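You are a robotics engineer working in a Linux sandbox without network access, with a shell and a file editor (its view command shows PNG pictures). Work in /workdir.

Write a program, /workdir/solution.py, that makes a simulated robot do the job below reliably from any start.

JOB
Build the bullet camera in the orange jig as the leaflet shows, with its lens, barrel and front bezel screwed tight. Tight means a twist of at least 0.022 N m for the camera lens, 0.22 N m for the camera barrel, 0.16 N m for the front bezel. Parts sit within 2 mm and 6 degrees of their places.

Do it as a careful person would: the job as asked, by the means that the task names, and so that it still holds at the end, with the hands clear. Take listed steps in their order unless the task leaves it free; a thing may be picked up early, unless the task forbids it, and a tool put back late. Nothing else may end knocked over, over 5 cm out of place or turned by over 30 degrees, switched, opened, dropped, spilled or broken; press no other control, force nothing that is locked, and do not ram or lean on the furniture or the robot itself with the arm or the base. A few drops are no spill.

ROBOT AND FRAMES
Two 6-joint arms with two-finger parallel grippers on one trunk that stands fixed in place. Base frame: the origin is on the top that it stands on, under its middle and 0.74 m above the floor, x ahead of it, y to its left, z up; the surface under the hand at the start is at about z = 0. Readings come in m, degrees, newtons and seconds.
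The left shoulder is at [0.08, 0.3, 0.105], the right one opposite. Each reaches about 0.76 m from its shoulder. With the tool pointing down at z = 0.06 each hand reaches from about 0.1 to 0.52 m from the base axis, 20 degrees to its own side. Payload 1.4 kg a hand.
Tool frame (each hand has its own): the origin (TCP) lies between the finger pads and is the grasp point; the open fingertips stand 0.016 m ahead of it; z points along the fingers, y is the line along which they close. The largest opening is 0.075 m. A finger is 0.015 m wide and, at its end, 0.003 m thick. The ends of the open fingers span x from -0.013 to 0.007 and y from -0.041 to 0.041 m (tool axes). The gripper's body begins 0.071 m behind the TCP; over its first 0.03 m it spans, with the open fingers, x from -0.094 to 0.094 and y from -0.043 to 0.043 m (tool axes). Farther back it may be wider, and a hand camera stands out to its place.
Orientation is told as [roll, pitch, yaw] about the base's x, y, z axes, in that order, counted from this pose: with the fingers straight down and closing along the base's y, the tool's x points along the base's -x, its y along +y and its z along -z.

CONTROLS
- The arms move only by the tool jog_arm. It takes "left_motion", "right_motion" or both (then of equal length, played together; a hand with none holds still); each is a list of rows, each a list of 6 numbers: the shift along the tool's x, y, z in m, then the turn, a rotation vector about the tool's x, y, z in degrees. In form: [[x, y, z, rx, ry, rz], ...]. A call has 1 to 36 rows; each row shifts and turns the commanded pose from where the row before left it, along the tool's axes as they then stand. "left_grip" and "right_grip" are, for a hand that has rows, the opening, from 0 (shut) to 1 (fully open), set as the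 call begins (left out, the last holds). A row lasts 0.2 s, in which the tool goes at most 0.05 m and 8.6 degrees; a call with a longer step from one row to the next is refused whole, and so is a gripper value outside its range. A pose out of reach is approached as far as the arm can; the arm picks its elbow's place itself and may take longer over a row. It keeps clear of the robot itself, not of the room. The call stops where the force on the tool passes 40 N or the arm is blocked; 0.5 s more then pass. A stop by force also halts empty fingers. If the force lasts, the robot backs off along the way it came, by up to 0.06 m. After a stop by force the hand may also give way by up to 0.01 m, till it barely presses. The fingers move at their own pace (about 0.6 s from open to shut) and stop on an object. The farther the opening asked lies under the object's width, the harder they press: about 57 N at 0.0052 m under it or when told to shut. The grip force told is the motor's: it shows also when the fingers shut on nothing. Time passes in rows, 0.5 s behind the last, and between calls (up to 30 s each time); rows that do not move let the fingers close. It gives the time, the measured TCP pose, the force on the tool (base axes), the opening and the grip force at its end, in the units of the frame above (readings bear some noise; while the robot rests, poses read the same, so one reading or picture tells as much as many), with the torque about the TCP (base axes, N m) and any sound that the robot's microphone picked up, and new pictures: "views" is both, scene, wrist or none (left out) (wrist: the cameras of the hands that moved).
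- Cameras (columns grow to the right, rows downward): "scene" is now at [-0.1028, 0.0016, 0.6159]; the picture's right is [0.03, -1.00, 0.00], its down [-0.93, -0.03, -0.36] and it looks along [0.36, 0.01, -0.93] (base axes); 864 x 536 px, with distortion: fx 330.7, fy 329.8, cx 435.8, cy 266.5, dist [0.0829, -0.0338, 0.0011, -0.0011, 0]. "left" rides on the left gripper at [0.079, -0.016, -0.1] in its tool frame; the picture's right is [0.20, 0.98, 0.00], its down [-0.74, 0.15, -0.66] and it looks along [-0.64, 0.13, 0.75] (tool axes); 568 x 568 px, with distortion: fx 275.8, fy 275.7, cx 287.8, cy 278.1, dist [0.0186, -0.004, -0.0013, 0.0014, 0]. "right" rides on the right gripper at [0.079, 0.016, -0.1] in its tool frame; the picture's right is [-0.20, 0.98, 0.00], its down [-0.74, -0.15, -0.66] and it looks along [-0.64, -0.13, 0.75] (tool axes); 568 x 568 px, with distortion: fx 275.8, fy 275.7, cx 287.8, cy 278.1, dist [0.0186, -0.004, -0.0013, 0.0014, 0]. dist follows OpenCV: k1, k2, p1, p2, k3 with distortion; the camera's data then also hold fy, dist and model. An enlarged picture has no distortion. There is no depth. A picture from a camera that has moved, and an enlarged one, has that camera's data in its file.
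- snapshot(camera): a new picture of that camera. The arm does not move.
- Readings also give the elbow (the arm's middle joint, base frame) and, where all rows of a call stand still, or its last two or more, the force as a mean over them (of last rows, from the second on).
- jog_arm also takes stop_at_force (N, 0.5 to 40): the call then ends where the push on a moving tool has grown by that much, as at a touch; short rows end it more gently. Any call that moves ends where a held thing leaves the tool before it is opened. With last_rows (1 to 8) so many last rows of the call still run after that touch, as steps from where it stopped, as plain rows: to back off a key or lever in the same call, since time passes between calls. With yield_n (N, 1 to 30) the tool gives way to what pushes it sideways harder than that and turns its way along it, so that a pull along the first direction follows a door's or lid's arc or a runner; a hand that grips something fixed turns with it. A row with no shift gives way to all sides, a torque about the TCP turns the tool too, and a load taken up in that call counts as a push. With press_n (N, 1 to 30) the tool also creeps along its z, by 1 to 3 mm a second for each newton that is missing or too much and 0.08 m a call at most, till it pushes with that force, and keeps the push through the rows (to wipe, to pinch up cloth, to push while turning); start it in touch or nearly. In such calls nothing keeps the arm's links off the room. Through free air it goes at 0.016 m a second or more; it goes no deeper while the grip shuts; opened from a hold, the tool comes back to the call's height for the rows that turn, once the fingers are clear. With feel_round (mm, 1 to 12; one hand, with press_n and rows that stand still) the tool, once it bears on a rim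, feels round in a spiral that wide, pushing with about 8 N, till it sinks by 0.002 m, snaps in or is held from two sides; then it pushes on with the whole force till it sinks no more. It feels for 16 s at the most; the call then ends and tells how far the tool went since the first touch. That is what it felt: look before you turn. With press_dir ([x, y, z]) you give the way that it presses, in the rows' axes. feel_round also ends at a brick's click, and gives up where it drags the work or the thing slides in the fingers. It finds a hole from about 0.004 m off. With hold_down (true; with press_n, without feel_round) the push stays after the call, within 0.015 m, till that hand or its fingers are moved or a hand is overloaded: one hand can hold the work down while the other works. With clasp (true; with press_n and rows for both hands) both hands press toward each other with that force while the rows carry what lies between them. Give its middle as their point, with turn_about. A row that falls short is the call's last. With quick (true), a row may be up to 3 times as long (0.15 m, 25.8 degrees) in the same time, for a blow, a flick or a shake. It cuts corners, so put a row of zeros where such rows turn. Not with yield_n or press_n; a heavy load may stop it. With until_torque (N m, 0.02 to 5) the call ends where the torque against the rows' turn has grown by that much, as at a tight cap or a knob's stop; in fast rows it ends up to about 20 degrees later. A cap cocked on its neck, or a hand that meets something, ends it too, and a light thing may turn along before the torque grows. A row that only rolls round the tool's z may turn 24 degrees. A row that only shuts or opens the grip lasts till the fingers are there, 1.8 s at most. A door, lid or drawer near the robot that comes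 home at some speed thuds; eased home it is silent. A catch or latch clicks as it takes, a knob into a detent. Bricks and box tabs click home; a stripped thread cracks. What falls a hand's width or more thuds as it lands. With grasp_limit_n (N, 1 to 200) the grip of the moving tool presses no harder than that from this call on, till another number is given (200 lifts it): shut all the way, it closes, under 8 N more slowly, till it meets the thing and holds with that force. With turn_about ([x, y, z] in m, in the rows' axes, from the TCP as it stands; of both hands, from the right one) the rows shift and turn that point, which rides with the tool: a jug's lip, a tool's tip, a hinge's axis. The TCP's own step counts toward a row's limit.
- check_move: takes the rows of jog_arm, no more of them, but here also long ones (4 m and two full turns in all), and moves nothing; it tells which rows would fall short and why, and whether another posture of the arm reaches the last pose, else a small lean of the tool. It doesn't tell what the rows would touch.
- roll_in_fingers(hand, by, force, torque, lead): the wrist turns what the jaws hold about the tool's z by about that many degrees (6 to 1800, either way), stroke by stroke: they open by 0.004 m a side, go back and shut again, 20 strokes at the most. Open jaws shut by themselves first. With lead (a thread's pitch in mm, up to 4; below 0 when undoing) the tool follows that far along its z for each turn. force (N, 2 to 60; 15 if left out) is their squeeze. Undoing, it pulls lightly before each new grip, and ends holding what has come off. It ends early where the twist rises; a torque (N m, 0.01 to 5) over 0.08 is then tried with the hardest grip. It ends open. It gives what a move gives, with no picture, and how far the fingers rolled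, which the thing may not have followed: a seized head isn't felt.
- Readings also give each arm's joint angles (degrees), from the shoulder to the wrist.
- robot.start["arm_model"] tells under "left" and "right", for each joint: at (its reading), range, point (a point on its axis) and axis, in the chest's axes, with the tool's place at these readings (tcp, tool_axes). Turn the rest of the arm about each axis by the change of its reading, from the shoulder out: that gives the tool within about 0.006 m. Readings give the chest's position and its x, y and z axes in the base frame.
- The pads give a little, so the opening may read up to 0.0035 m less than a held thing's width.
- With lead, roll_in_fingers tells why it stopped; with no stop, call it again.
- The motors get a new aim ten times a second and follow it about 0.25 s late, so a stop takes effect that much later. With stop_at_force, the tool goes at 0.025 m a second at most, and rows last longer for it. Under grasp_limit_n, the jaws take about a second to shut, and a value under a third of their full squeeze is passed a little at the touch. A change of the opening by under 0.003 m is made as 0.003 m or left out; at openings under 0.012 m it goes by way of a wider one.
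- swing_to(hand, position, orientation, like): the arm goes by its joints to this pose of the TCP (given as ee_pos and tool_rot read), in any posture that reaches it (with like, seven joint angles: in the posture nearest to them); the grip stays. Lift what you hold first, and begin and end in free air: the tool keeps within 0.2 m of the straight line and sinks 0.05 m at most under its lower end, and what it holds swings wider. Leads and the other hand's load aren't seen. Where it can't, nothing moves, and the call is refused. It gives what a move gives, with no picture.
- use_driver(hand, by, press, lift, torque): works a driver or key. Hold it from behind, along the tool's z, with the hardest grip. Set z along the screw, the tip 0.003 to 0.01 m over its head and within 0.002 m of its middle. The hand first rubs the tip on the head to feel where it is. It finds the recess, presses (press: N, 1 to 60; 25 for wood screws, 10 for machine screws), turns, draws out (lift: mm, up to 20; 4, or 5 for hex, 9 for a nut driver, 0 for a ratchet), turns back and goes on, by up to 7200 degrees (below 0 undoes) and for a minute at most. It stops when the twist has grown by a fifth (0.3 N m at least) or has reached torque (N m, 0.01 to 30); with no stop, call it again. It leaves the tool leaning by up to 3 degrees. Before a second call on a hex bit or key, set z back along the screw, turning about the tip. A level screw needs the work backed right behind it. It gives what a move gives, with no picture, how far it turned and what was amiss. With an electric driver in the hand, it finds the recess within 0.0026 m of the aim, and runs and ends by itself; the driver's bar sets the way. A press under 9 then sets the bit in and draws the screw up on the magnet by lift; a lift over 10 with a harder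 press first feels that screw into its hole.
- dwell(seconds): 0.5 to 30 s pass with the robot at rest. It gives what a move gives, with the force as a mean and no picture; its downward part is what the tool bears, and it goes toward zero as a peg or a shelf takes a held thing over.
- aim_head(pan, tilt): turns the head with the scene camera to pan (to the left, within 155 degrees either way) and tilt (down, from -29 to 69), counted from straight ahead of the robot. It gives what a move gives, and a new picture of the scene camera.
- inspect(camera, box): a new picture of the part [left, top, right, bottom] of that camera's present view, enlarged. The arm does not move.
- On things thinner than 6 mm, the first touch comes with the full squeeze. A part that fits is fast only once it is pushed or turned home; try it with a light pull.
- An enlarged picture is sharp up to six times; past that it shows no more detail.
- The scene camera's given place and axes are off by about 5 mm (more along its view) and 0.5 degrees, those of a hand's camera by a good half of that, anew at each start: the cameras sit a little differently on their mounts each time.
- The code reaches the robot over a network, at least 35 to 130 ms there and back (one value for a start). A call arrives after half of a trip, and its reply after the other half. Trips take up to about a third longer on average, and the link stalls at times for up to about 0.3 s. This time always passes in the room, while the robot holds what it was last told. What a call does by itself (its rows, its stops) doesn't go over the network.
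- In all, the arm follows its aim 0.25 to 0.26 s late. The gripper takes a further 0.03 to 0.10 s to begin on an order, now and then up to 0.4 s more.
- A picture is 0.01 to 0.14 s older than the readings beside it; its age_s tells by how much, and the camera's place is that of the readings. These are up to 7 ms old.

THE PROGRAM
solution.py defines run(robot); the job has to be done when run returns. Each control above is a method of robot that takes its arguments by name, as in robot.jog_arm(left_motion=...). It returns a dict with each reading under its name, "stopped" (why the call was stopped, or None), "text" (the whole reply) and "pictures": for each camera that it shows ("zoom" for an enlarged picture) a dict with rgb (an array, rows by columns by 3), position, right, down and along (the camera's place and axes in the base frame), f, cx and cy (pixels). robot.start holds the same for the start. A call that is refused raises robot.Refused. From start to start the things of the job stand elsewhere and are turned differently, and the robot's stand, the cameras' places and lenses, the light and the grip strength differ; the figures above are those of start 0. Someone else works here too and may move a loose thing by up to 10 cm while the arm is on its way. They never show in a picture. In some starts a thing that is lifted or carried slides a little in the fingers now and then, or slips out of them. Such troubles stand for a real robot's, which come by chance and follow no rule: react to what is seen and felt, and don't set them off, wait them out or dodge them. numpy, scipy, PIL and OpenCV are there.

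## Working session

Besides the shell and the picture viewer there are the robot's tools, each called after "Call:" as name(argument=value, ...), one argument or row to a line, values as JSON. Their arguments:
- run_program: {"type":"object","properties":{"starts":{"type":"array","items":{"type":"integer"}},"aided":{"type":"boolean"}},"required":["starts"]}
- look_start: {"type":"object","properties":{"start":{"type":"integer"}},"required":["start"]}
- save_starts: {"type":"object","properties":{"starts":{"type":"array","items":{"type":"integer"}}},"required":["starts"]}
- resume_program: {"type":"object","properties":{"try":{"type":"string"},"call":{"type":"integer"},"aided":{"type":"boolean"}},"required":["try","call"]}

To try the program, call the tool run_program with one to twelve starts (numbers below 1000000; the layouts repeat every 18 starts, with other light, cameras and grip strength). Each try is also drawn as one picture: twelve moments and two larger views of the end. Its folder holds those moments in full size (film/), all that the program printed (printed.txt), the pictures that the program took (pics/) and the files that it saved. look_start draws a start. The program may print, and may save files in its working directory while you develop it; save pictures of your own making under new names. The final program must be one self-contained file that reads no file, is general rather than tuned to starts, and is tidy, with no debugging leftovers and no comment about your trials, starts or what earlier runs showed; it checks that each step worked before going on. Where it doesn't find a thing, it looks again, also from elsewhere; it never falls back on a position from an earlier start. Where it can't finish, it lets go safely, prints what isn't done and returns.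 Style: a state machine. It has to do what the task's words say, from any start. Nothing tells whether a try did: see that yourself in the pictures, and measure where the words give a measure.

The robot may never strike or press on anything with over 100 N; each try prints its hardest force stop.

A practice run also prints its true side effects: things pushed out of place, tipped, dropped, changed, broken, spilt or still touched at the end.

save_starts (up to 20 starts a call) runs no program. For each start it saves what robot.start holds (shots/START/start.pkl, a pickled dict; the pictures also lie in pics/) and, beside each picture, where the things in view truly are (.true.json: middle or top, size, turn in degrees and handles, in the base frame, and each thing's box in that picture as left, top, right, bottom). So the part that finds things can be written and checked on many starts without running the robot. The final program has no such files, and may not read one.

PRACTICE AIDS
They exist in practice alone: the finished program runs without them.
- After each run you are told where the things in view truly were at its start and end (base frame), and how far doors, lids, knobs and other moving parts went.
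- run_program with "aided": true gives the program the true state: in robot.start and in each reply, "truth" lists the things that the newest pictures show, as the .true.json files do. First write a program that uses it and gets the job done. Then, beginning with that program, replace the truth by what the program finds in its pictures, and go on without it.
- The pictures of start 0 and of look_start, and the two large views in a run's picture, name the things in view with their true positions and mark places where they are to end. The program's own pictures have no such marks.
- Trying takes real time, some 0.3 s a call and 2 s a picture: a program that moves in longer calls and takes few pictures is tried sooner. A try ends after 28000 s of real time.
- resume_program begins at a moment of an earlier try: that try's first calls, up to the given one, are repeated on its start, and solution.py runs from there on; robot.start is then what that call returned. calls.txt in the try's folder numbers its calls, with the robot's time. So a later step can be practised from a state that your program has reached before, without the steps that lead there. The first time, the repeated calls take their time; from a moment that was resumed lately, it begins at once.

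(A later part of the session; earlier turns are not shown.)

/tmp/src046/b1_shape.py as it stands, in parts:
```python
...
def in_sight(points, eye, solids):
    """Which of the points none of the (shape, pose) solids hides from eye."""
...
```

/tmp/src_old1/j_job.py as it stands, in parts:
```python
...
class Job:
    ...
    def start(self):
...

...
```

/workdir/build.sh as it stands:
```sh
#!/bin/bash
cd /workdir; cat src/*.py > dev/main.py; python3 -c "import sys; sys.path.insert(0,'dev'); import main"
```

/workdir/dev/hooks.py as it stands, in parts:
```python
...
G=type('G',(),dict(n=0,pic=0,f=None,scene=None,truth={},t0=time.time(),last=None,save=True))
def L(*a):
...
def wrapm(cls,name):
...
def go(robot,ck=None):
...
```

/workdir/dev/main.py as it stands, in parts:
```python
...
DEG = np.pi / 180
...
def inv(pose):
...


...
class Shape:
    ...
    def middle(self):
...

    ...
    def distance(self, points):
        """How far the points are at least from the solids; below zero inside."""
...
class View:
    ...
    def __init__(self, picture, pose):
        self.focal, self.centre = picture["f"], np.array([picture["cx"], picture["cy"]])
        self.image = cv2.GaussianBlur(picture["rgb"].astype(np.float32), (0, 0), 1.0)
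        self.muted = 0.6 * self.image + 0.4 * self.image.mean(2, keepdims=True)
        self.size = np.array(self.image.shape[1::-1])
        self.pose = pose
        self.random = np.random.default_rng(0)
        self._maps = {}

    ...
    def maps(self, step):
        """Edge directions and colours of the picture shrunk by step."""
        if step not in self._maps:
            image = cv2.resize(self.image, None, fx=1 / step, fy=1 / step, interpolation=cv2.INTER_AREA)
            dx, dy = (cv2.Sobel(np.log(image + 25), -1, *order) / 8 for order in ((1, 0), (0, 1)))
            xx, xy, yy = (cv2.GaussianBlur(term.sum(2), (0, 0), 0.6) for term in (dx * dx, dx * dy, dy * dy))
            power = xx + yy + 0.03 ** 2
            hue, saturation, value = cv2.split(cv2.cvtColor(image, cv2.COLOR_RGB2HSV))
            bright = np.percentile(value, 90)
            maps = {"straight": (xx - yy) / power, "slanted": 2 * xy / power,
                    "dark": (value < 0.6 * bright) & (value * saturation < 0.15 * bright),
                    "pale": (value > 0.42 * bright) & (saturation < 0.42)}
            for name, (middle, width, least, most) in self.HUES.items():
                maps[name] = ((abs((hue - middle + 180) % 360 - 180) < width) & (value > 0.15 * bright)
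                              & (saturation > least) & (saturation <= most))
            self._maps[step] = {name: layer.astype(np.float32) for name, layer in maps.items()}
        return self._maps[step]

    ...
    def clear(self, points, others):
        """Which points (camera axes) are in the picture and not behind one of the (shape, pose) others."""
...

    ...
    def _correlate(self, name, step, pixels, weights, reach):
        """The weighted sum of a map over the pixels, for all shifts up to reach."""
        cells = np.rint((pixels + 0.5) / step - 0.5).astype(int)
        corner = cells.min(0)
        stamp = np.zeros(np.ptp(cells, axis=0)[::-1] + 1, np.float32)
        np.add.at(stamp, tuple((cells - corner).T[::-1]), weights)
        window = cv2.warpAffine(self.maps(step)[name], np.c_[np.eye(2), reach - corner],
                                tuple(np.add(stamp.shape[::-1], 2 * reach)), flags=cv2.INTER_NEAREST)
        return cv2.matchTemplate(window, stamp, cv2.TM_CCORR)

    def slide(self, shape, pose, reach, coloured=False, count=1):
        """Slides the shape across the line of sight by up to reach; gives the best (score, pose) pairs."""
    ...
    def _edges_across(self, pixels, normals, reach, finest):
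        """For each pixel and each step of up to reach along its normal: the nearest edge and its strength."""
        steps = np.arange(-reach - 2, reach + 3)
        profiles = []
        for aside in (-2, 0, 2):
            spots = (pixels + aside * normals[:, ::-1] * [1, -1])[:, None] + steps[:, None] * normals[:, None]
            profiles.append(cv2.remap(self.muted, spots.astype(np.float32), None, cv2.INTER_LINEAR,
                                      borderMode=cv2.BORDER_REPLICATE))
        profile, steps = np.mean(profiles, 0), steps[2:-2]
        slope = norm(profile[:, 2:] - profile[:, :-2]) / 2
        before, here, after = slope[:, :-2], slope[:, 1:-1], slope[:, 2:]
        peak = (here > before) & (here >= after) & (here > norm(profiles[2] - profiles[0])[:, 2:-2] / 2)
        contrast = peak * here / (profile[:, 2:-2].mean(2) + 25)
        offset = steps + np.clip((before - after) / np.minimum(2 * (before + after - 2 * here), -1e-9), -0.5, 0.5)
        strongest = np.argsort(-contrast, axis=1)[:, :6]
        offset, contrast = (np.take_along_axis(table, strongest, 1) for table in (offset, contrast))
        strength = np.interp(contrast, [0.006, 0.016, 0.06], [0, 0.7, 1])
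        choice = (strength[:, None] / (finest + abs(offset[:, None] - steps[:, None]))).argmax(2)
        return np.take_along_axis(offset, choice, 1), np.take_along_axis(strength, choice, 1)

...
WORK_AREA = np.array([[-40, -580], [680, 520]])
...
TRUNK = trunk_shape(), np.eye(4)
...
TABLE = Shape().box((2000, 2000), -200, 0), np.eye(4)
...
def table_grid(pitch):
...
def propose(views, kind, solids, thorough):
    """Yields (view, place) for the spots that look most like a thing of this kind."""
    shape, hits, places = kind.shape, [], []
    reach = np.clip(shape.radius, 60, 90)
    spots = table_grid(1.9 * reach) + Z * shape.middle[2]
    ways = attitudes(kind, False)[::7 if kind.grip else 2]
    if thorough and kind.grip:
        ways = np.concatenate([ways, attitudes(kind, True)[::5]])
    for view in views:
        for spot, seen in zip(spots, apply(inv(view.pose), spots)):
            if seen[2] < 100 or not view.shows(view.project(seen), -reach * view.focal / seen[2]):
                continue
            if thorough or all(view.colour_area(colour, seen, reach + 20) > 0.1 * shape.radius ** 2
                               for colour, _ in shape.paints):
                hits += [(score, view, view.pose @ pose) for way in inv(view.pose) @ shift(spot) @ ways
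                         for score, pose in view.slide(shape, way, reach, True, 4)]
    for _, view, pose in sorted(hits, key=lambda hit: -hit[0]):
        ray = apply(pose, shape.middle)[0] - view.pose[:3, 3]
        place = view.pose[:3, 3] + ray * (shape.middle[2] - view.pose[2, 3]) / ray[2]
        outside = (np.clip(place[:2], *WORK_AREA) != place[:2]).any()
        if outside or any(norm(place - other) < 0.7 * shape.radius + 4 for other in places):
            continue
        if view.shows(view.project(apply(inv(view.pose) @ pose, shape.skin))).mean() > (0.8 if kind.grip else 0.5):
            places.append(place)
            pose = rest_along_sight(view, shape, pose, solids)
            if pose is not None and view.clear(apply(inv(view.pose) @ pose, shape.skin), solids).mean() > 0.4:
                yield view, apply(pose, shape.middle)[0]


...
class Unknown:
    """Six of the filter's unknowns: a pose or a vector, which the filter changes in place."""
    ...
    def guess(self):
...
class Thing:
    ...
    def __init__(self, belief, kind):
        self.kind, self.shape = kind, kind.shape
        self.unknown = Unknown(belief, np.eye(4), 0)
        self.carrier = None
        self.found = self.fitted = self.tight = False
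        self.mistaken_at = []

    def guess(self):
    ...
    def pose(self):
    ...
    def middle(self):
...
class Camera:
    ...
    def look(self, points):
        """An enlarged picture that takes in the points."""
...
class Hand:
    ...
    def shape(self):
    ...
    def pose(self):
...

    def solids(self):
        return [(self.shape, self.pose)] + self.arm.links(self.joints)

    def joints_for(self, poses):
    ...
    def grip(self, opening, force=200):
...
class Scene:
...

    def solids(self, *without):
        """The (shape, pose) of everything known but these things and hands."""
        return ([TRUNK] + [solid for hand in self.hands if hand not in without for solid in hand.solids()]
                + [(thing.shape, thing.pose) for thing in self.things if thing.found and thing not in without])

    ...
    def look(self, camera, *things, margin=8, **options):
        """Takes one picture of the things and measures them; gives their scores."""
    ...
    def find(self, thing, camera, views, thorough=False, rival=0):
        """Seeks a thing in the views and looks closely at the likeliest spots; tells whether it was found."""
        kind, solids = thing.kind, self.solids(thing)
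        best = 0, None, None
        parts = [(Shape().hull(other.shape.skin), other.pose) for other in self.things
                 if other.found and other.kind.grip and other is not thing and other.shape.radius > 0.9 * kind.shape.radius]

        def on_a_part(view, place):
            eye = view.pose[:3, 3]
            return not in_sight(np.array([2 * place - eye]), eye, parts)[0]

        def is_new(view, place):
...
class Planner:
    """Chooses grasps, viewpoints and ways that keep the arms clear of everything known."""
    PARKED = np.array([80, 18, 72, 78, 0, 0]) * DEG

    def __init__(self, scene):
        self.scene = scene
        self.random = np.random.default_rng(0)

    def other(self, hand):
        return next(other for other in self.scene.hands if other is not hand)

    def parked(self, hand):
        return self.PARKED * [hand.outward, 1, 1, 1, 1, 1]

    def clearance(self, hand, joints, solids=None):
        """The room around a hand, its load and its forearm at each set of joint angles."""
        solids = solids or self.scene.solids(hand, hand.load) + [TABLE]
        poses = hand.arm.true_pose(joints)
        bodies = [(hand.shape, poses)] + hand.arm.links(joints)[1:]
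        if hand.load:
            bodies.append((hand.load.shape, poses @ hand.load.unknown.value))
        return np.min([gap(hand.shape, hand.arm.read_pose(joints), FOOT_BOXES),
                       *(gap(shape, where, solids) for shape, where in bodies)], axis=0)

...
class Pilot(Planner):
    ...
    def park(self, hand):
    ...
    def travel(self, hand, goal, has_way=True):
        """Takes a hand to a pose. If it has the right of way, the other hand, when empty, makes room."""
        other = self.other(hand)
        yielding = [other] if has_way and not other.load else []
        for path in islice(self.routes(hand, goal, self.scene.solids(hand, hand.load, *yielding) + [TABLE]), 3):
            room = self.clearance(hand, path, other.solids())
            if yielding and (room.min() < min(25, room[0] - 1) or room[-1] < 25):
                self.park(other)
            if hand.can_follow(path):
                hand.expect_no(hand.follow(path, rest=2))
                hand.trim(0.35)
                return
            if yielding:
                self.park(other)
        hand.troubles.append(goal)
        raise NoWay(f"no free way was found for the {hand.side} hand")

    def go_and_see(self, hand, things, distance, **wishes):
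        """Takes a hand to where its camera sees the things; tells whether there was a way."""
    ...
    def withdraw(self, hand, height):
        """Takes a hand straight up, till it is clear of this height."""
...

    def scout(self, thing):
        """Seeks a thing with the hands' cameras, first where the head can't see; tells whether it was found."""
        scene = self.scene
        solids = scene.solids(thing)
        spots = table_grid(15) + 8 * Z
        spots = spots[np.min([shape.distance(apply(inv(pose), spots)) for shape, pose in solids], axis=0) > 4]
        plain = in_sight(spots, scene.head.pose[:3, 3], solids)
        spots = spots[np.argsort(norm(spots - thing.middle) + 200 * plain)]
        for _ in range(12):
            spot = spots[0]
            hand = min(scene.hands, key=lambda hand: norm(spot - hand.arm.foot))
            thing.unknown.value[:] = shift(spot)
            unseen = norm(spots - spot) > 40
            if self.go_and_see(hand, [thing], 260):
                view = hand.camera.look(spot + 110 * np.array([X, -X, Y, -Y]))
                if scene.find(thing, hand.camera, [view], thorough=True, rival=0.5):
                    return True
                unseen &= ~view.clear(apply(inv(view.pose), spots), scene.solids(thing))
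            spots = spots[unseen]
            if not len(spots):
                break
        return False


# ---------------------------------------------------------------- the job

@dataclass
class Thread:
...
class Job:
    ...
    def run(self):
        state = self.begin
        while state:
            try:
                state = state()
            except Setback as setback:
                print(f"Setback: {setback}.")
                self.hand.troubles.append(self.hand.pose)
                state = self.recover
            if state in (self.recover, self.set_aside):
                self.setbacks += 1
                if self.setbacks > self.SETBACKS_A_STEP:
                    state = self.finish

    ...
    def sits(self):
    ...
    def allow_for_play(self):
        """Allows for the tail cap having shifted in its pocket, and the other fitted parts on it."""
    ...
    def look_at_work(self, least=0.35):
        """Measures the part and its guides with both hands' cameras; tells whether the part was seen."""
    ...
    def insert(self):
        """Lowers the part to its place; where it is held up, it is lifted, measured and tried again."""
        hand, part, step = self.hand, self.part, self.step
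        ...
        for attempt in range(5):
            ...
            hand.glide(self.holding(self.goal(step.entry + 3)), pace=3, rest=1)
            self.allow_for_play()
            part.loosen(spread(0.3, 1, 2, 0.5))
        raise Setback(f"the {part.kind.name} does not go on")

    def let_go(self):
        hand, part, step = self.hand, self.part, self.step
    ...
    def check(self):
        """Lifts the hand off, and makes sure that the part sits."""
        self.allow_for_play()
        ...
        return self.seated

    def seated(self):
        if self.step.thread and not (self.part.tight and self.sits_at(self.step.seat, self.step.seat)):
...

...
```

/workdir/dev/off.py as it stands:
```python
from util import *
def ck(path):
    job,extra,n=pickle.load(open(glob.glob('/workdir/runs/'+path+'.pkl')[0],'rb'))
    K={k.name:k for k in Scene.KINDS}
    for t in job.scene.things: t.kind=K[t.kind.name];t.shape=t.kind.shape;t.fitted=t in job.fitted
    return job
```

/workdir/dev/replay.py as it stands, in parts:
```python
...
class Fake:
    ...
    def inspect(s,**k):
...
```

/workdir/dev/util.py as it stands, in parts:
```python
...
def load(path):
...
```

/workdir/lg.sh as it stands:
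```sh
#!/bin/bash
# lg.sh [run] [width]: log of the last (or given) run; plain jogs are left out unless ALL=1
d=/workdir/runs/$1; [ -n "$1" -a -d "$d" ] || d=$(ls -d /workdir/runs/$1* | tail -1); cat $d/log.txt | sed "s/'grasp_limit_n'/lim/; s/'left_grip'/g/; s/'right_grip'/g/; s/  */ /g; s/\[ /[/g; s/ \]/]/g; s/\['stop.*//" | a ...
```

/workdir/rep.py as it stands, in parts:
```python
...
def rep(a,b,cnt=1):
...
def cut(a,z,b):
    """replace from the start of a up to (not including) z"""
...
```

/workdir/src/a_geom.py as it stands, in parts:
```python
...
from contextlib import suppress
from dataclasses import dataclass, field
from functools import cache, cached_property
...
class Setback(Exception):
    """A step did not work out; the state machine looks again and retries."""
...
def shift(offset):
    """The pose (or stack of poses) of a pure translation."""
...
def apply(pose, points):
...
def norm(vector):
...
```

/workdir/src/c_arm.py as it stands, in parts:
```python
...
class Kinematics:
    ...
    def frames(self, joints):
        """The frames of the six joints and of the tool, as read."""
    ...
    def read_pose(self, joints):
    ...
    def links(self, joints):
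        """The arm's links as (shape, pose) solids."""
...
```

View /tmp/m.png

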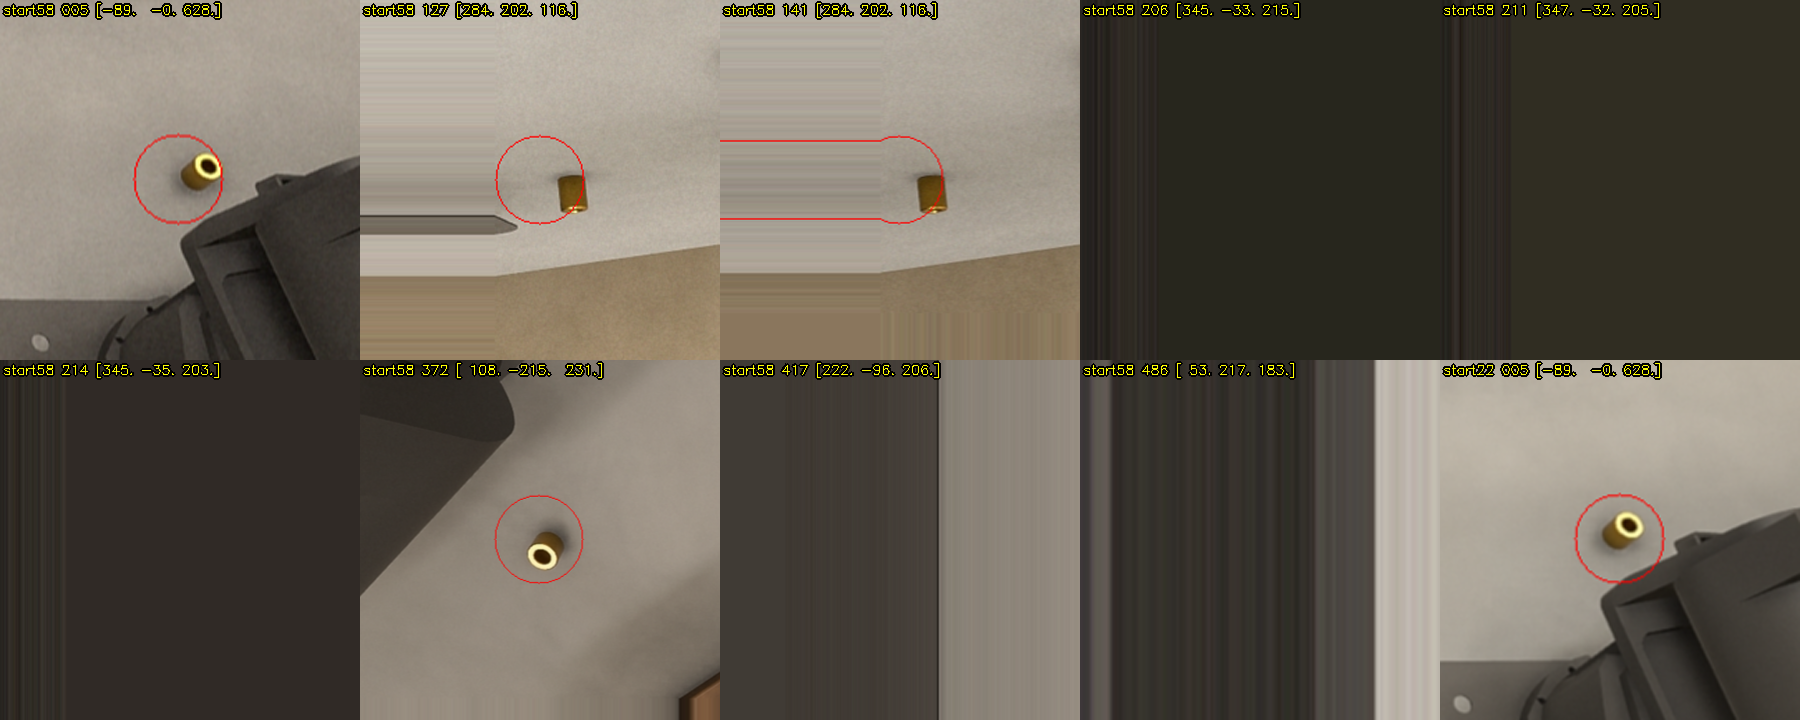

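```bash
cd /workdir; sed -n '1,/def distance/p' src/b1_shape.py | sed -n '1,24p;/def hides/,$p'; cat > /tmp/h.py <<'E'
import sys; sys.path.insert(0,'/workdir/dev')
from off import *
j=ck('048_start58/ck/237');sc=j.scene
P=np.array([[140,-319,6.]])+BRASS.shape.skin-[0,0,6]
eye=sc.head.camera.guess().pose[:3,3]
v=load('runs/048_start58/pics/005_zoom.png');v.pose=sc.head.camera.guess().pose
print([p.round() for _,p in islice(propose([v],BRASS,[],False),3)])
print([p.round() for _,p in islice(propose([v],BRASS,sc.solids(),False),3)])
for i,s in enumerate(sc.solids()[:9]): print(i,in_sight(P,eye,[s]).mean(),in_sight(P+[0,-8,0],eye,[s]).mean())
h=sc.hands[1];print(h.arm.links(h.joints)[0][1][:3,3],h.joints/DEG)
E
python3 /tmp/h.py; grep -n "^\[3[0-9][0-9]\]" runs/048_start58/log.txt | sed -n '/\[32[4-9]\]/p' | cut -c1-120 | head; python3 -c "
import json;print(json.load(open('/workdir/runs/048_start58/pics/372_zoom.json')))"; ls runs/048_start58/pics | grep -c zoom.png
```

```text
# ---------------------------------------------------------------- shapes

class Shape:
    """A thing's edges, solids and colours in its own axes, z up from its foot."""

    def __init__(self, roughness=0.2):
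        self.roughness = roughness
        self.edges = np.zeros((0, 2, 3))
        self.skin = np.zeros((0, 3))
        self.flanks, self.tubes, self.hulls, self.paints = [], [], [], []

    @cached_property
    def middle(self):
        return (self.skin.min(0) + self.skin.max(0)) / 2

    @cached_property
    def radius(self):
        return norm(self.skin - self.middle).max()

    @cached_property
    def height(self):
        return self.skin[:, 2].max()

    def hides(self, points, eye, grow=-0.12):
        """Which of the points the solids, grown by so much, hide from eye."""
        rays = eye - points + 1e-9
        hidden = np.zeros(len(points), bool)
        a = (rays[:, :2] ** 2).sum(1)
        for at, radius, bore, low, high in self.tubes:
            b, c = ((points[:, :2] - at) * rays[:, :2]).sum(1), ((points[:, :2] - at) ** 2).sum(1)
            ends = (np.array([[low - grow], [high + grow]]) - points[:, 2]) / rays[:, 2]
            root = np.sqrt(np.maximum(b * b - a * (c - (radius + grow) ** 2), 0))
            enter = np.maximum(np.maximum(ends.min(0), 0), (-b - root) / a)
            leave = np.minimum(np.minimum(ends.max(0), 1), (-b + root) / a)
            widest = np.maximum(enter * (a * enter + 2 * b), leave * (a * leave + 2 * b)) + c
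            hidden |= (leave > enter) & ((widest > (bore - grow) ** 2) | (bore == 0))
        for planes in self.hulls:
            if (planes @ [*eye, 1]).max() < 12:
                continue  # A camera's own housing hides nothing.
            rate = rays @ planes[:, :3].T
            meet = (grow - planes[:, 3] - points @ planes[:, :3].T) / rate
            hidden |= np.where(rate > 0, meet, 1).min(1) > np.where(rate < 0, meet, 0).max(1)
        return hidden

    def distance(self, points):
[array([ 139., -326.,    6.]), array([  37., -212.,    6.]), array([ 228., -304.,    6.])]
[array([  37., -212.,    6.]), array([ 220., -297.,   21.]), array([  35., -390.,    6.])]
0 1.0 1.0
1 1.0 1.0
2 1.0 1.0
3 1.0 1.0
4 1.0 1.0
5 1.0 1.0
6 0.0 0.0
7 1.0 1.0
8 1.0 1.0
[  79.25 -290.33  106.7 ] [ 54.31  19.1   82.15  76.59   0.81 -35.13]
391:[325]  jog r 31  F [-0.6, 0.0, 0.8] [0.01, -0.03, 0.02] w18.3 0.2 t 867.9  
392:[327]   id brass spacer [ 224. -296.   12.] 0.31 [ 233.  -296.    11.7] t117.2 y-91.5 #180
393:[328]   id brass spacer [ 218. -301.   29.] 0.26 [ 223.1 -290.2   26.7] t96.3 y-90.3 #181
394:[329]   id brass spacer [ 219. -316.   10.] 0.21 [ 231.5 -320.3   16.1] t117.3 y-91.3 #182
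{'position': [0.1075, -0.2147, 0.2307], 'right': [0.536, 0.8247, 0.1807], 'down': [0.6016, -0.5234, 0.6036], 'along': [0.5923, -0.2148, -0.7766], 'f': 582.6, 'cx': 601.3, 'cy': 578.4, 'age_s': 0.024}
1375
```

```bash
cd /workdir; cat > /tmp/h.py <<'E'
import sys; sys.path.insert(0,'/workdir/dev')
from off import *
j=ck('048_start69/ck/481');sc=j.scene;l,r=sc.hands
def rs(h):
    f=h.arm.frames(h.joints);return [(h.shape,f[6])]+[(s,f[i]) for i,s in h.arm.LINKS.items()]
for h in l,r: print(h.side,(h.joints/DEG).round(),h.pose[:3,3].round(),h.read_pose[:3,3].round(),h.camera.guess().pose[:3,3].round())
print(np.array([[gap(a,p,[b]) for b in r.solids()] for a,p in l.solids()]))
print(np.array([[gap(a,p,[b]) for b in rs(r)] for a,p in rs(l)]))
a=apply(l.read_pose,l.shape.skin);b=apply(r.read_pose,r.shape.skin);d=norm(a[:,None]-b);i,k=np.unravel_index(d.argmin(),d.shape);print(d.min(),l.shape.skin[i],r.shape.skin[k])
E
python3 /tmp/h.py; grep -h "other arm" runs/04[68]*/log.txt | grep -v "^\[4[89]\|^\[5[01]" | cut -c1-170; grep -c "other arm" runs/04[68]*/log.txt | grep -v ":0"; ls runs/048_start69/film; tail -22 runs/048_start69/log.txt | sed 's/  */ /g' | cut -c1-200
```

```text
left [-71. -24. 107.  46. -15.   5.] [192.  23. 261.] [200.  28. 254.] [116. 126. 255.]
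right [ 54.  21.  82.  75.   1. -39.] [277. -48. 110.] [283. -44. 112.] [ 256. -126.  217.]
[[18.68 30.   21.   16.28]
 [30.   30.   30.   30.  ]
 [30.   30.   30.   30.  ]
 [30.   30.   30.   30.  ]]
[[14.1  30.   10.18  5.88]
 [30.   30.   30.   30.  ]
 [30.   30.   30.   30.  ]
 [30.   30.   30.   30.  ]]
17.783382424935407 [-10.6   41.44  10.  ] [ -66.63   22.63 -153.71]
runs/048_start69/log.txt:14
00_0s.png
01_36s.png
02_77s.png
03_132s.png
04_200s.png
05_288s.png
06_428s.png
07_595s.png
08_783s.png
09_969s.png
10_1141s.png
11_1311s.png
[504] == lift 7 nylon spacer r 2324s [ 359. -279. 7.] t0 y-50.0 | [278. -54. 100.] t0 y-68.0
[505] jog r 6 F [0.9, 1.5, 0.0] [0.03, 0.04, 0.0] w8.4 36.4 t 1271.2 ['right hand out of reach, approached as far as the arm can: row 1 (row 1: the arm would meet the other arm; short by 0.006 m and 0
[505] SAY Setback: the right arm was stopped: out of reach.
[505] == finish 7 nylon spacer r 2326s [ 359. -279. 7.] t0 y-50.0 | [278. -54. 100.] t0 y-68.0
[506] jog r 7 F [0.8, 0.6, -0.7] [-0.02, 0.03, -0.02] w8.4 36.5 t 1272.4 ['right hand out of reach, approached as far as the arm can: row 1 (row 1: the arm would meet the other arm; short by 0.007 m a
[506] == set_aside 7 nylon spacer r 2328s [ 359. -279. 7.] t0 y-50.0 | [278. -54. 100.] t0 y-68.0
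[506] route left 2.7s 17.0 17.0 30.0
[508] jog l 27 F [0.2, -3.3, -2.3] [0.01, 0.06, 0.01] w74.9 0.0 t 1284.7 
[510] jog r 20 F [-0.1, 0.7, 1.4] [-0.01, 0.04, 0.03] w8.4 36.6 t 1290.0 
[511] jog r 4 F [0.5, 0.1, 0.7] [-0.01, 0.05, -0.01] w8.4 36.8 t 1291.9 
[512] jog r 3 F [0.3, -0.1, 1.3] [0.0, 0.03, 0.0] w8.4 36.3 t 1293.4 
[513] jog r 3 F [0.4, 0.3, 1.6] [0.0, 0.03, -0.02] w8.4 36.5 t 1295.3 
[514] jog r 3 F [0.2, 0.4, 0.6] [0.0, -0.01, 0.0] w8.4 36.4 t 1296.9 
[514] lower 0.8 errs [-0.3 0.8 0.9 0.8]
[515] jog r 2 {'grasp_limit_n': 200, 'right_grip': 0.24} F [0.3, -1.1, 0.4] [0.0, 0.01, 0.0] w18.5 0.2 t 1298.3 
[516] jog r 6 F [0.8, 0.5, -1.1] [0.03, -0.02, 0.01] w18.5 0.2 t 1300.5 
[517] see r nylon spacer ok s0.77 v1.00 m0.4 [ 0.2 -0.3 -2.2] [167.8 -39.7 1.3] t1.6 y-89.9 #196
[517] SAY The nylon spacer was set aside.
[518] jog r 2 {'grasp_limit_n': 200, 'right_grip': 0.35} F [0.3, 0.3, 0.1] [0.0, -0.01, 0.01] w26.2 0.1 t 1302.8 
[520] jog r 28 F [0.5, 0.4, -0.4] [-0.02, 0.01, -0.01] w26.2 0.0 t 1309.9 
[521] jog l 2 {'grasp_limit_n': 200, 'left_grip': 1.0} F [0.3, -1.7, -0.6] [0.02, 0.0, 0.0] w74.9 0.0 t 1311.3 
[521] SAY Not done: nylon spacer, nylon spacer, diode ring, lens hood, camera barrel, front bezel.
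```

```bash
cd /workdir; cat > /tmp/e4.py <<'E'
import sys; sys.path.insert(0,'/workdir')
from rep import *
# memory
rep('''        self.muted = 0.6 * self.image + 0.4 * self.image.mean(2, keepdims=True)
''','')
rep('''            profiles.append(cv2.remap(self.muted, spots.astype(np.float32), None, cv2.INTER_LINEAR,
                                      borderMode=cv2.BORDER_REPLICATE))
''','''            colours = cv2.remap(self.image, spots.astype(np.float32), None, cv2.INTER_LINEAR,
                                borderMode=cv2.BORDER_REPLICATE)
            profiles.append(0.6 * colours + 0.4 * colours.mean(2, keepdims=True))
''')
rep('''            self._maps[step] = {name: layer.astype(np.float32) for name, layer in maps.items()}
''','''            self._maps[step] = {name: mask.astype(np.uint8) for name, mask in masks.items()}
            self._maps[step].update(straight=(xx - yy) / power, slanted=2 * xy / power)
''')
rep('''            maps = {"straight": (xx - yy) / power, "slanted": 2 * xy / power,
                    "dark": (value < 0.6 * bright) & (value * saturation < 0.15 * bright),
                    "pale": (value > 0.42 * bright) & (saturation < 0.42)}
''','''            masks = {"dark": (value < 0.6 * bright) & (value * saturation < 0.15 * bright),
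                     "pale": (value > 0.42 * bright) & (saturation < 0.42)}
''')
rep('''                maps[name] = ((abs((hue - middle + 180) % 360 - 180) < width) & (value > 0.15 * bright)
                              & (sat''','''                masks[name] = ((abs((hue - middle + 180) % 360 - 180) < width) & (value > 0.15 * bright)
                               & (sat''')
rep('''cv2.matchTemplate(window, stamp''','''cv2.matchTemplate(window.astype(np.float32), stamp''')
# grown solids
rep('''    def hides(self, points''','''    def grown(self, by):
        """The shape with its solids grown by so much."""
        shape = copy(self)
        shape.tubes = [(at, radius + by, bore, low - by, high + by) for at, radius, bore, low, high in self.tubes]
        shape.hulls = [planes - [0, 0, 0, by] for planes in self.hulls]
        return shape

    def hides(self, points''')
rep('''from dataclasses import''','''from copy import copy
from dataclasses import''')
rep('''    def solids(self):
        return [(self.shape, self.pose)] + self.arm.links(self.joints)
''','''    def solids(self, margin=0):
        """The (shape, pose) of the gripper and the links, with a margin; below zero it slims the links alone."""
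        links = [(shape.grown(margin), pose) for shape, pose in self.arm.links(self.joints)]
        return [(self.shape.grown(max(margin, 0)), self.pose)] + links
''')
rep('''    def solids(self, *without):
        """The (shape, pose) of everything known but these things and hands."""
        return ([TRUNK] + [solid for hand in self.hands if hand not in without for solid in hand.solids()]
''','''    def solids(self, *without, margin=0):
        """The (shape, pose) of everything known but these things and hands, with a margin round the arms."""
        return ([TRUNK] + [solid for hand in self.hands if hand not in without for solid in hand.solids(margin)]
''')
rep('''        kind, solids = thing.kind, self.solids(thing)
''','''        kind, solids = thing.kind, self.solids(thing, margin=-15)
''')
rep('''        solids = solids or self.scene.solids(hand, hand.load) + [TABLE]
''','''        solids = solids or self.obstacles(hand)
''')
rep('''    def clearance(self, hand, joints''','''    def obstacles(self, hand, *without):
        return self.scene.solids(hand, hand.load, *without, margin=self.ARM_MARGIN) + [TABLE]

    def clearance(self, hand, joints''')
rep('''    PARKED = np.array([80, 18, 72, 78, 0, 0]) * DEG
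''','''    PARKED = np.array([80, 18, 72, 78, 0, 0]) * DEG
    ARM_MARGIN = 10  # The robot keeps its arms apart by their readings, which are off by about this much.
''')
rep('''self.scene.solids(hand, hand.load, *yielding) + [TABLE]), 3):''','''self.obstacles(hand, *yielding)), 3):''')
rep('''self.clearance(hand, path, other.solids())''','''self.clearance(hand, path, other.solids(self.ARM_MARGIN))''')
rep('''        self.allow_for_play()
        if hand.load:
            hand.grip(0''','''        self.allow_for_play()
        with suppress(Setback):
            self.pilot.park(self.pilot.other(hand))
        if hand.load:
            hand.grip(0''')
E
python3 /tmp/e4.py; ./build.sh; python3 dev/replay.py 048_start61 2>&1 | grep MB | tail -3
cat > /tmp/h.py <<'E'
import sys; sys.path.insert(0,'/workdir/dev')
from off import *
import inspect
src=inspect.getsource(propose).replace('for _, view, pose in','for sc_, view, pose in').replace('yield view,','yield sc_,');exec(src,main.__dict__)
for run in '58','69','56','63':
    d='runs/048_start'+run
    j=ck('048_start%s/ck/%d'%(run,sorted(int(os.path.basename(f)[:-4]) for f in glob.glob(d+'/ck/*'))[0]));sc=j.scene
    vs=[load(f) for f in sorted(glob.glob(d+'/pics/0[01]?_zoom.png'))[:6]]
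    for v in vs: v.pose=sc.head.camera.guess().pose
    for t in sc.things[10:]:
        print(run,t.kind.name,t.middle[:2].round(),' '.join('%.2f%s'%(s,'*' if norm((p-t.middle)[:2])<15 else str(p[:2].round().astype(int))) for s,p in islice(main.propose(vs,t.kind,sc.solids(t,margin=-15),False),4)))
E
python3 /tmp/h.py
```

```text
brass spacer {} True [ 158. -101.    6.] 0.5s 261 MB
brass spacer {} True [ 103. -180.    6.] 0.6s 261 MB
    t0=time.time();r=old(s,t,*a,**k);print(t.kind.name,k,r,t.middle.round(),'%.1fs'%(time.time()-t0),resource.getrusage(0).ru_maxrss>>10,'MB',flush=True);return r
58 sensor board [339. -34.] 0.66* 0.20[ 375 -156] 0.17[260 446] 0.16[255 422]
58 lens hood [ 485. -360.] 0.94* 0.42[408 127] 0.34[ 469 -348] 0.33[252 332]
58 camera lens [ 229. -307.] 0.64[325 -33] 0.58* 0.54[ 470 -350] 0.36[571 481]
58 brass spacer [ 444. -127.] 0.72* 0.61[ 139 -327] 0.41[ 155 -153] 0.32[329  90]
58 brass spacer [0. 0.] 0.72[ 436 -125] 0.61[ 139 -327] 0.41[ 155 -153] 0.32[329  90]
58 nylon spacer [171.  -7.] 0.83[ 155 -152] 0.82* 0.62[ 139 -326] 0.56[ 436 -125]
58 nylon spacer [ 161. -156.] 0.83* 0.82[166  -7] 0.62[ 139 -326] 0.56[ 436 -125]
69 sensor board [298.  15.] 0.67* 0.22[322 104] 0.17[252 460] 0.16[249 435]
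69 lens hood [ 322. -110.] 0.51* 0.46[323 105] 0.34[246 346] 0.33[576 516]
69 camera lens [ 372. -220.] 0.73* 0.56[283  15] 0.46[ 309 -103] 0.42[311 102]
69 brass spacer [ 181. -236.] 0.89* 0.83[ 285 -349] 0.41[ 185 -127] 0.40[ 351 -272]
69 brass spacer [ 291. -355.] 0.89[ 177 -232] 0.83* 0.41[ 185 -127] 0.40[ 351 -272]
69 nylon spacer [ 358. -276.] 0.83* 0.83[ 185 -127] 0.52[ 284 -349] 0.47[ 240 -111]
69 nylon spacer [ 190. -129.] 0.83[ 351 -271] 0.83* 0.52[ 284 -349] 0.47[ 240 -111]
56 sensor board [296.  48.] 0.67* 0.18[385  -3] 0.17[269  19] 0.17[251 446]
56 lens hood [ 213. -326.] 0.88* 0.51[280 161] 0.37[247 440] 0.33[247 485]
56 camera lens [ 121. -184.] 0.83* 0.61[281  47] 0.47[ 201 -313] 0.45[269 155]
56 brass spacer [459.  -1.] 0.79* 0.76[ 129 -117] 0.35[247 451] 0.30[272 152]
56 brass spacer [ 133. -119.] 0.79[450   0] 0.76* 0.35[247 451] 0.30[272 152]
56 nylon spacer [481.  55.] 0.78* 0.62[ 130 -117] 0.57[450   0] 0.50[240  74]
56 nylon spacer [ 455. -267.] 0.78[473  53] 0.62[ 130 -117] 0.57[450   0] 0.50[240  74]
63 sensor board [377. 164.] 0.67* 0.23[337 271] 0.18[413  78] 0.17[263  70]
63 lens hood [ 399. -223.] 0.93* 0.48[334 270] 0.38[240 492] 0.34[360 158]
63 camera lens [ 359. -128.] 0.73* 0.53[363 159] 0.47[ 383 -216] 0.38[ 234 -154]
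63 brass spacer [209.  15.] 0.76* 0.71[ 172 -179] 0.41[ 243 -155] 0.40[ 342 -317]
63 brass spacer [ 176. -182.] 0.76[205  14] 0.71* 0.41[ 243 -155] 0.40[ 342 -317]
63 nylon spacer [ 349. -323.] 0.84* 0.83[340  88] 0.53[ 173 -178] 0.52[  32 -385]
63 nylon spacer [348.  90.] 0.84[ 342 -317] 0.83* 0.53[ 173 -178] 0.52[  32 -385]
```

```bash
cd /workdir; cat > /tmp/e5.py <<'E'
import sys; sys.path.insert(0,'/workdir')
from rep import *
rep('''                         for score, pose in view.slide(shape, way, reach, True, 4)]''','''                         for score, pose in view.slide(shape, way, reach, True, 4) if score > 0.15]''')
cut('''    def scout(self, thing):''','''

# ---------------------------------------------------------------- the job''','''    def scout(self, thing):
        """Seeks a thing with the hands' cameras, mostly where the head can't see; tells whether it was found."""
        scene, last_seen = self.scene, thing.pose
        solids = scene.solids(thing)
        spots = table_grid(15) + 8 * Z
        spots = spots[np.min([shape.distance(apply(inv(pose), spots)) for shape, pose in solids], axis=0) > -1]
        plain = in_sight(spots + 2 * Z, scene.head.pose[:3, 3], solids)
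        chances = np.where(plain, 0.15, 1) / (1 + (norm(spots - thing.middle) / 200) ** 4)
        for _ in range(8):
            spot = self.random.choice(spots, p=chances / chances.sum())
            hand = min(scene.hands, key=lambda hand: norm(spot - hand.arm.foot) + self.random.uniform(0, 400))
            thing.unknown.value[:] = shift(spot)
            if self.go_and_see(hand, [thing], 260):
                view = hand.camera.look(spot + 130 * np.array([X, -X, Y, -Y]))
                if scene.find(thing, hand.camera, [view], thorough=True, rival=0.5):
                    return True
                chances[view.clear(apply(inv(view.pose), spots + 2 * Z), scene.solids(thing))] *= 0.05
        thing.unknown.value[:] = last_seen
        return False
''')
rep('''        self.unknown = Unknown(belief, np.eye(4), 0)
''','''        self.unknown = Unknown(belief, shift([*WORK_AREA.mean(0), 0]), 0)
''')
E
python3 /tmp/e5.py; ./build.sh; python3 dev/replay.py 048_start61 2>&1 | grep MB | head -5; for p in "69 does.not.sit" "54 does.not.sit" "71 did.not.get.round"; do set -- $p; echo "# $1"; ./lg.sh 048_start$1 150 | grep -B9 -A10 -m1 "$2" | grep -v "jog\|choose\|route"; done
```

```text
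leaflet {} True [585. -84. 133.] 5.0s 148 MB
jig {} True [230.  30.   9.] 1.0s 159 MB
ribbed board {} True [294. 251.   8.] 7.7s 159 MB
peg board {} True [ 233. -163.    8.] 4.5s 159 MB
camera barrel {} True [ 335. -231.   33.] 1.4s 187 MB
# 69
[134] settled [0.4 1. 0.3] [0.5 1. 0.5] 0.12 [0. 0.5 -0.2] 0.15
[136] lower 0.3 errs [-1.3 0.3]
[136] == let_go 1 sealing ring l 862s [278. -69. 48.] t1 y-47.0
[137] == check 1 sealing ring l 864s [278. -70. 40.] t11 y-47.0
[139] see l tail cap ok s0.74 v0.73 m1.9 [-1.3 0.1 -1.8] [276.8 -67.6 10.7] t0.5 y-90.2 #71
[139] see l sealing ring NO s0.55 v0.76 m6.4 [-3.1 4.5 -0.4] [277.2 -64.4 33.8] t0.1 y54.5 #72
[140] see r tail cap ok s0.56 v0.82 m1.4 [-0.5 0.4 -1.3] [277.2 -68. 10.7] t0.5 y-90.2 #73
[140] see r sealing ring NO s0.39 v0.30 m4.3 [-0.8 1.4 0.4] [277.6 -64.9 33.8] t0.1 y54.5 #74
[140] SAY Setback: the sealing ring does not sit in its place.
[140] == recover 1 sealing ring l 871s [278. -70. 40.] t11 y-47.0
[142] == approach 1 sealing ring r 874s [278. -70. 40.] t11 y-47.0
[142] plan sealing ring inf 52.9s None
[142] plan sealing ring inf 16.9s None
[145] see r lens hood ok s0.79 v1.00 m0.5 [0.2 -0.6 -1.1] [318.7 -109.7 5.6] t27.4 y90.0 #75
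[146] see r sealing ring ok s0.67 v0.78 m5.7 [-1.4 2.7 -6.4] [277. -65.8 40.3] t10.8 y54.4 #76
[146] SAY Setback: the sealing ring lies otherwise than it seemed to.
[146] == recover 1 sealing ring r 979s [278. -70. 40.] t11 y-47.0
# 54
[522] see r sensor board ok s0.69 v0.67 m1.6 [0.4 0.6 -0.1] [222.8 -117.7 62.9] t0.2 y86.3 #207
[522] see r nylon spacer ok s0.76 v0.56 m0.4 [-0. 0.1 -0.8] [221.4 -134.8 88.4] t0.2 y179.8 #208
[524] settled [-0.5 0.3 -0.3] [-0.4 -0.2 -0.7] 0.15 [0.3 -0.3 -0.1] -0.14
[529] lower 1.2 errs [0.2 0.4 0.3 1.6 1.2]
[529] == let_go 8 nylon spacer r 1914s [228. -137. 81.] t0 y-113.0 | [229. -103. 71.] t0 y-140.0
[530] == check 8 nylon spacer r 1916s [228. -137. 71.] t0 y-113.0 | [229. -103. 71.] t0 y-140.0
[532] see r sensor board ok s0.74 v0.68 m0.6 [-0.1 -0.2 -0.6] [222.7 -117.5 62.9] t0.2 y86.5 #209
[533] see l sensor board ok s0.73 v0.67 m1.3 [0. 0.2 0.7] [222.9 -117.7 62.9] t0.2 y86.4 #210
[533] SAY Setback: the nylon spacer does not sit in its place.
[533] == recover 8 nylon spacer r 1923s [228. -137. 71.] t0 y-113.0 | [229. -103. 71.] t0 y-140.0
[535] == approach 8 nylon spacer r 1926s [228. -137. 71.] t0 y-113.0 | [229. -103. 71.] t0 y-140.0
[535] plan nylon spacer 12.4 53.9s ('right', '', 'lean 40', '[26. -28. 138. 45. -37. -53.]', '[27. -30. 137. 46. -36. -50.]')
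[539] see r nylon spacer ok s0.86 v0.86 m0.3 [0.5 0.4 -1.4] [221.8 -135.4 64.8] t0.2 y179.9 #211
[539] == seated 8 nylon spacer r 2009s [0.7 -0.1 0.1] t0.1 y-87.4 [228. -137. 71.] t0 y-113.0 | [229. -103. 71.] t0 y-140.0
[539] SAY The nylon spacer is in place.
# 71
[437] == approach 8 nylon spacer r 1602s [278. -3. 71.] t0 y-2.0 | [44. -146. 7.] t0 y-174.0
[437] plan nylon spacer 9.5 24.2s ('right', '', 'lean 40', '[89. -29. 149. 47. -23. -52.]', '[42. -8. 124. 28. -28. -32.]')
[443] see r nylon spacer ok s0.84 v1.00 m8.8 [-1.2 1.5 1.] [42.8 -142.8 1.3] t1.5 y-135.2 #187
[444] == grasp 8 nylon spacer r 1647s [278. -3. 71.] t0 y-2.0 | [44. -146. 7.] t0 y-174.0
[445] settled [-0.9 0.8 12.8] [-0.1 -0.7 0.1] 0.15
[446] see r nylon spacer ok s0.86 v1.00 m1.7 [0.7 0.3 -2.1] [41.4 -142.1 -0.] t0.0 y-135.2 #188
[452] lower 3.6 errs [-0.6 1. 1.4 2. 3.6]
[452] SAY Setback: the fingers did not get round the nylon spacer.
[452] == recover 8 nylon spacer r 1656s [278. -3. 71.] t0 y-2.0 | [46. -142. 7.] t0 y-175.0
[454] == approach 8 nylon spacer r 1661s [278. -3. 71.] t0 y-2.0 | [46. -142. 7.] t0 y-175.0
[454] plan nylon spacer 8.9 25.8s ('right', '', 'lean 0', '[88. -16. 142. 49. -1. 53.]', '[44. 9. 101. 65. -1. 111.]')
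[458] see r nylon spacer ok s0.84 v1.00 m2.1 [1.8 3.4 0.2] [42.9 -139.6 1.5] t0.7 y-135.2 #189
[459] == grasp 8 nylon spacer r 1708s [278. -3. 71.] t0 y-2.0 | [46. -142. 7.] t0 y-175.0
[460] settled [-3.5 3.4 10.7] [-0.2 0.5 0.3] 0.15
[461] see r nylon spacer ok s0.79 v1.00 m0.2 [-0. 0.2 -0.6] [43.7 -139.2 0.1] t0.0 y-135.2 #190
```

```bash
cd /workdir; cat > /tmp/e6.py <<'E'
import sys; sys.path.insert(0,'/workdir')
from rep import *
cut('''        """Lifts the hand off, and makes sure that the part sits."""''','''    def seated(self):''','''        """Lifts the hand off, and makes sure that the part sits; if it is not seen, also from elsewhere."""
        hand, part, pilot = self.hand, self.part, self.pilot
        self.allow_for_play()
        pilot.withdraw(hand, max(thing.top for thing in self.fitted + [part]) + 20)
        seen = self.look_at_work(least=0.5)
        if not seen and pilot.go_and_see(pilot.other(hand), [part], 220):
            seen = self.look_at_work(least=0.45)
        if not seen or not self.sits():
            raise Setback(f"the {part.kind.name} does not sit in its place")
        return self.seated

''')
rep('''            except Setback as setback:
                print''','''            except (Setback, ValueError, cv2.error) as setback:
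                print''')
E
python3 /tmp/e6.py; cat >> dev/hooks.py <<'E'
def drops(robot,p=0.35):
    """practice: lets go of some parts on the way, to exercise the recovery"""
    rng=np.random.default_rng(int(abs(sum(robot.start['left_ee_pos'])+3*sum(robot.start['right_ee_pos']))*1e5))
    todo={i for i in range(13) if rng.random()<p};L('DROPS',sorted(todo));G.drop=None
    @wrapm(Job,'carry')
    def _(old,s):
        if len(s.fitted) in todo: todo.remove(len(s.fitted));G.drop=s.hand
        try: return old(s)
        finally: G.drop=None
    @wrapm(Hand,'_jog')
    def _(old,s,aims,**k):
        if G.drop is not s or len(aims)<8: return old(s,aims,**k)
        G.drop=None;n=min(int(rng.integers(2,6)),len(aims)-5);old(s,aims[:n]);L('DROP',s.load.kind.name,s.load.pose[:3,3].round())
        old(s,aims[n:n+2],**{s.side+'_grip':min(1,(s.opening+8)/75)});s.aim=s.read_pose
        return 'practice drop'
E
./build.sh; cat > solution.py <<'E'
import sys; sys.path.insert(0,'/workdir/dev')
from hooks import *
@guarded
def run(robot): drops(robot); go(robot)
E
```

```text
(no output)
```

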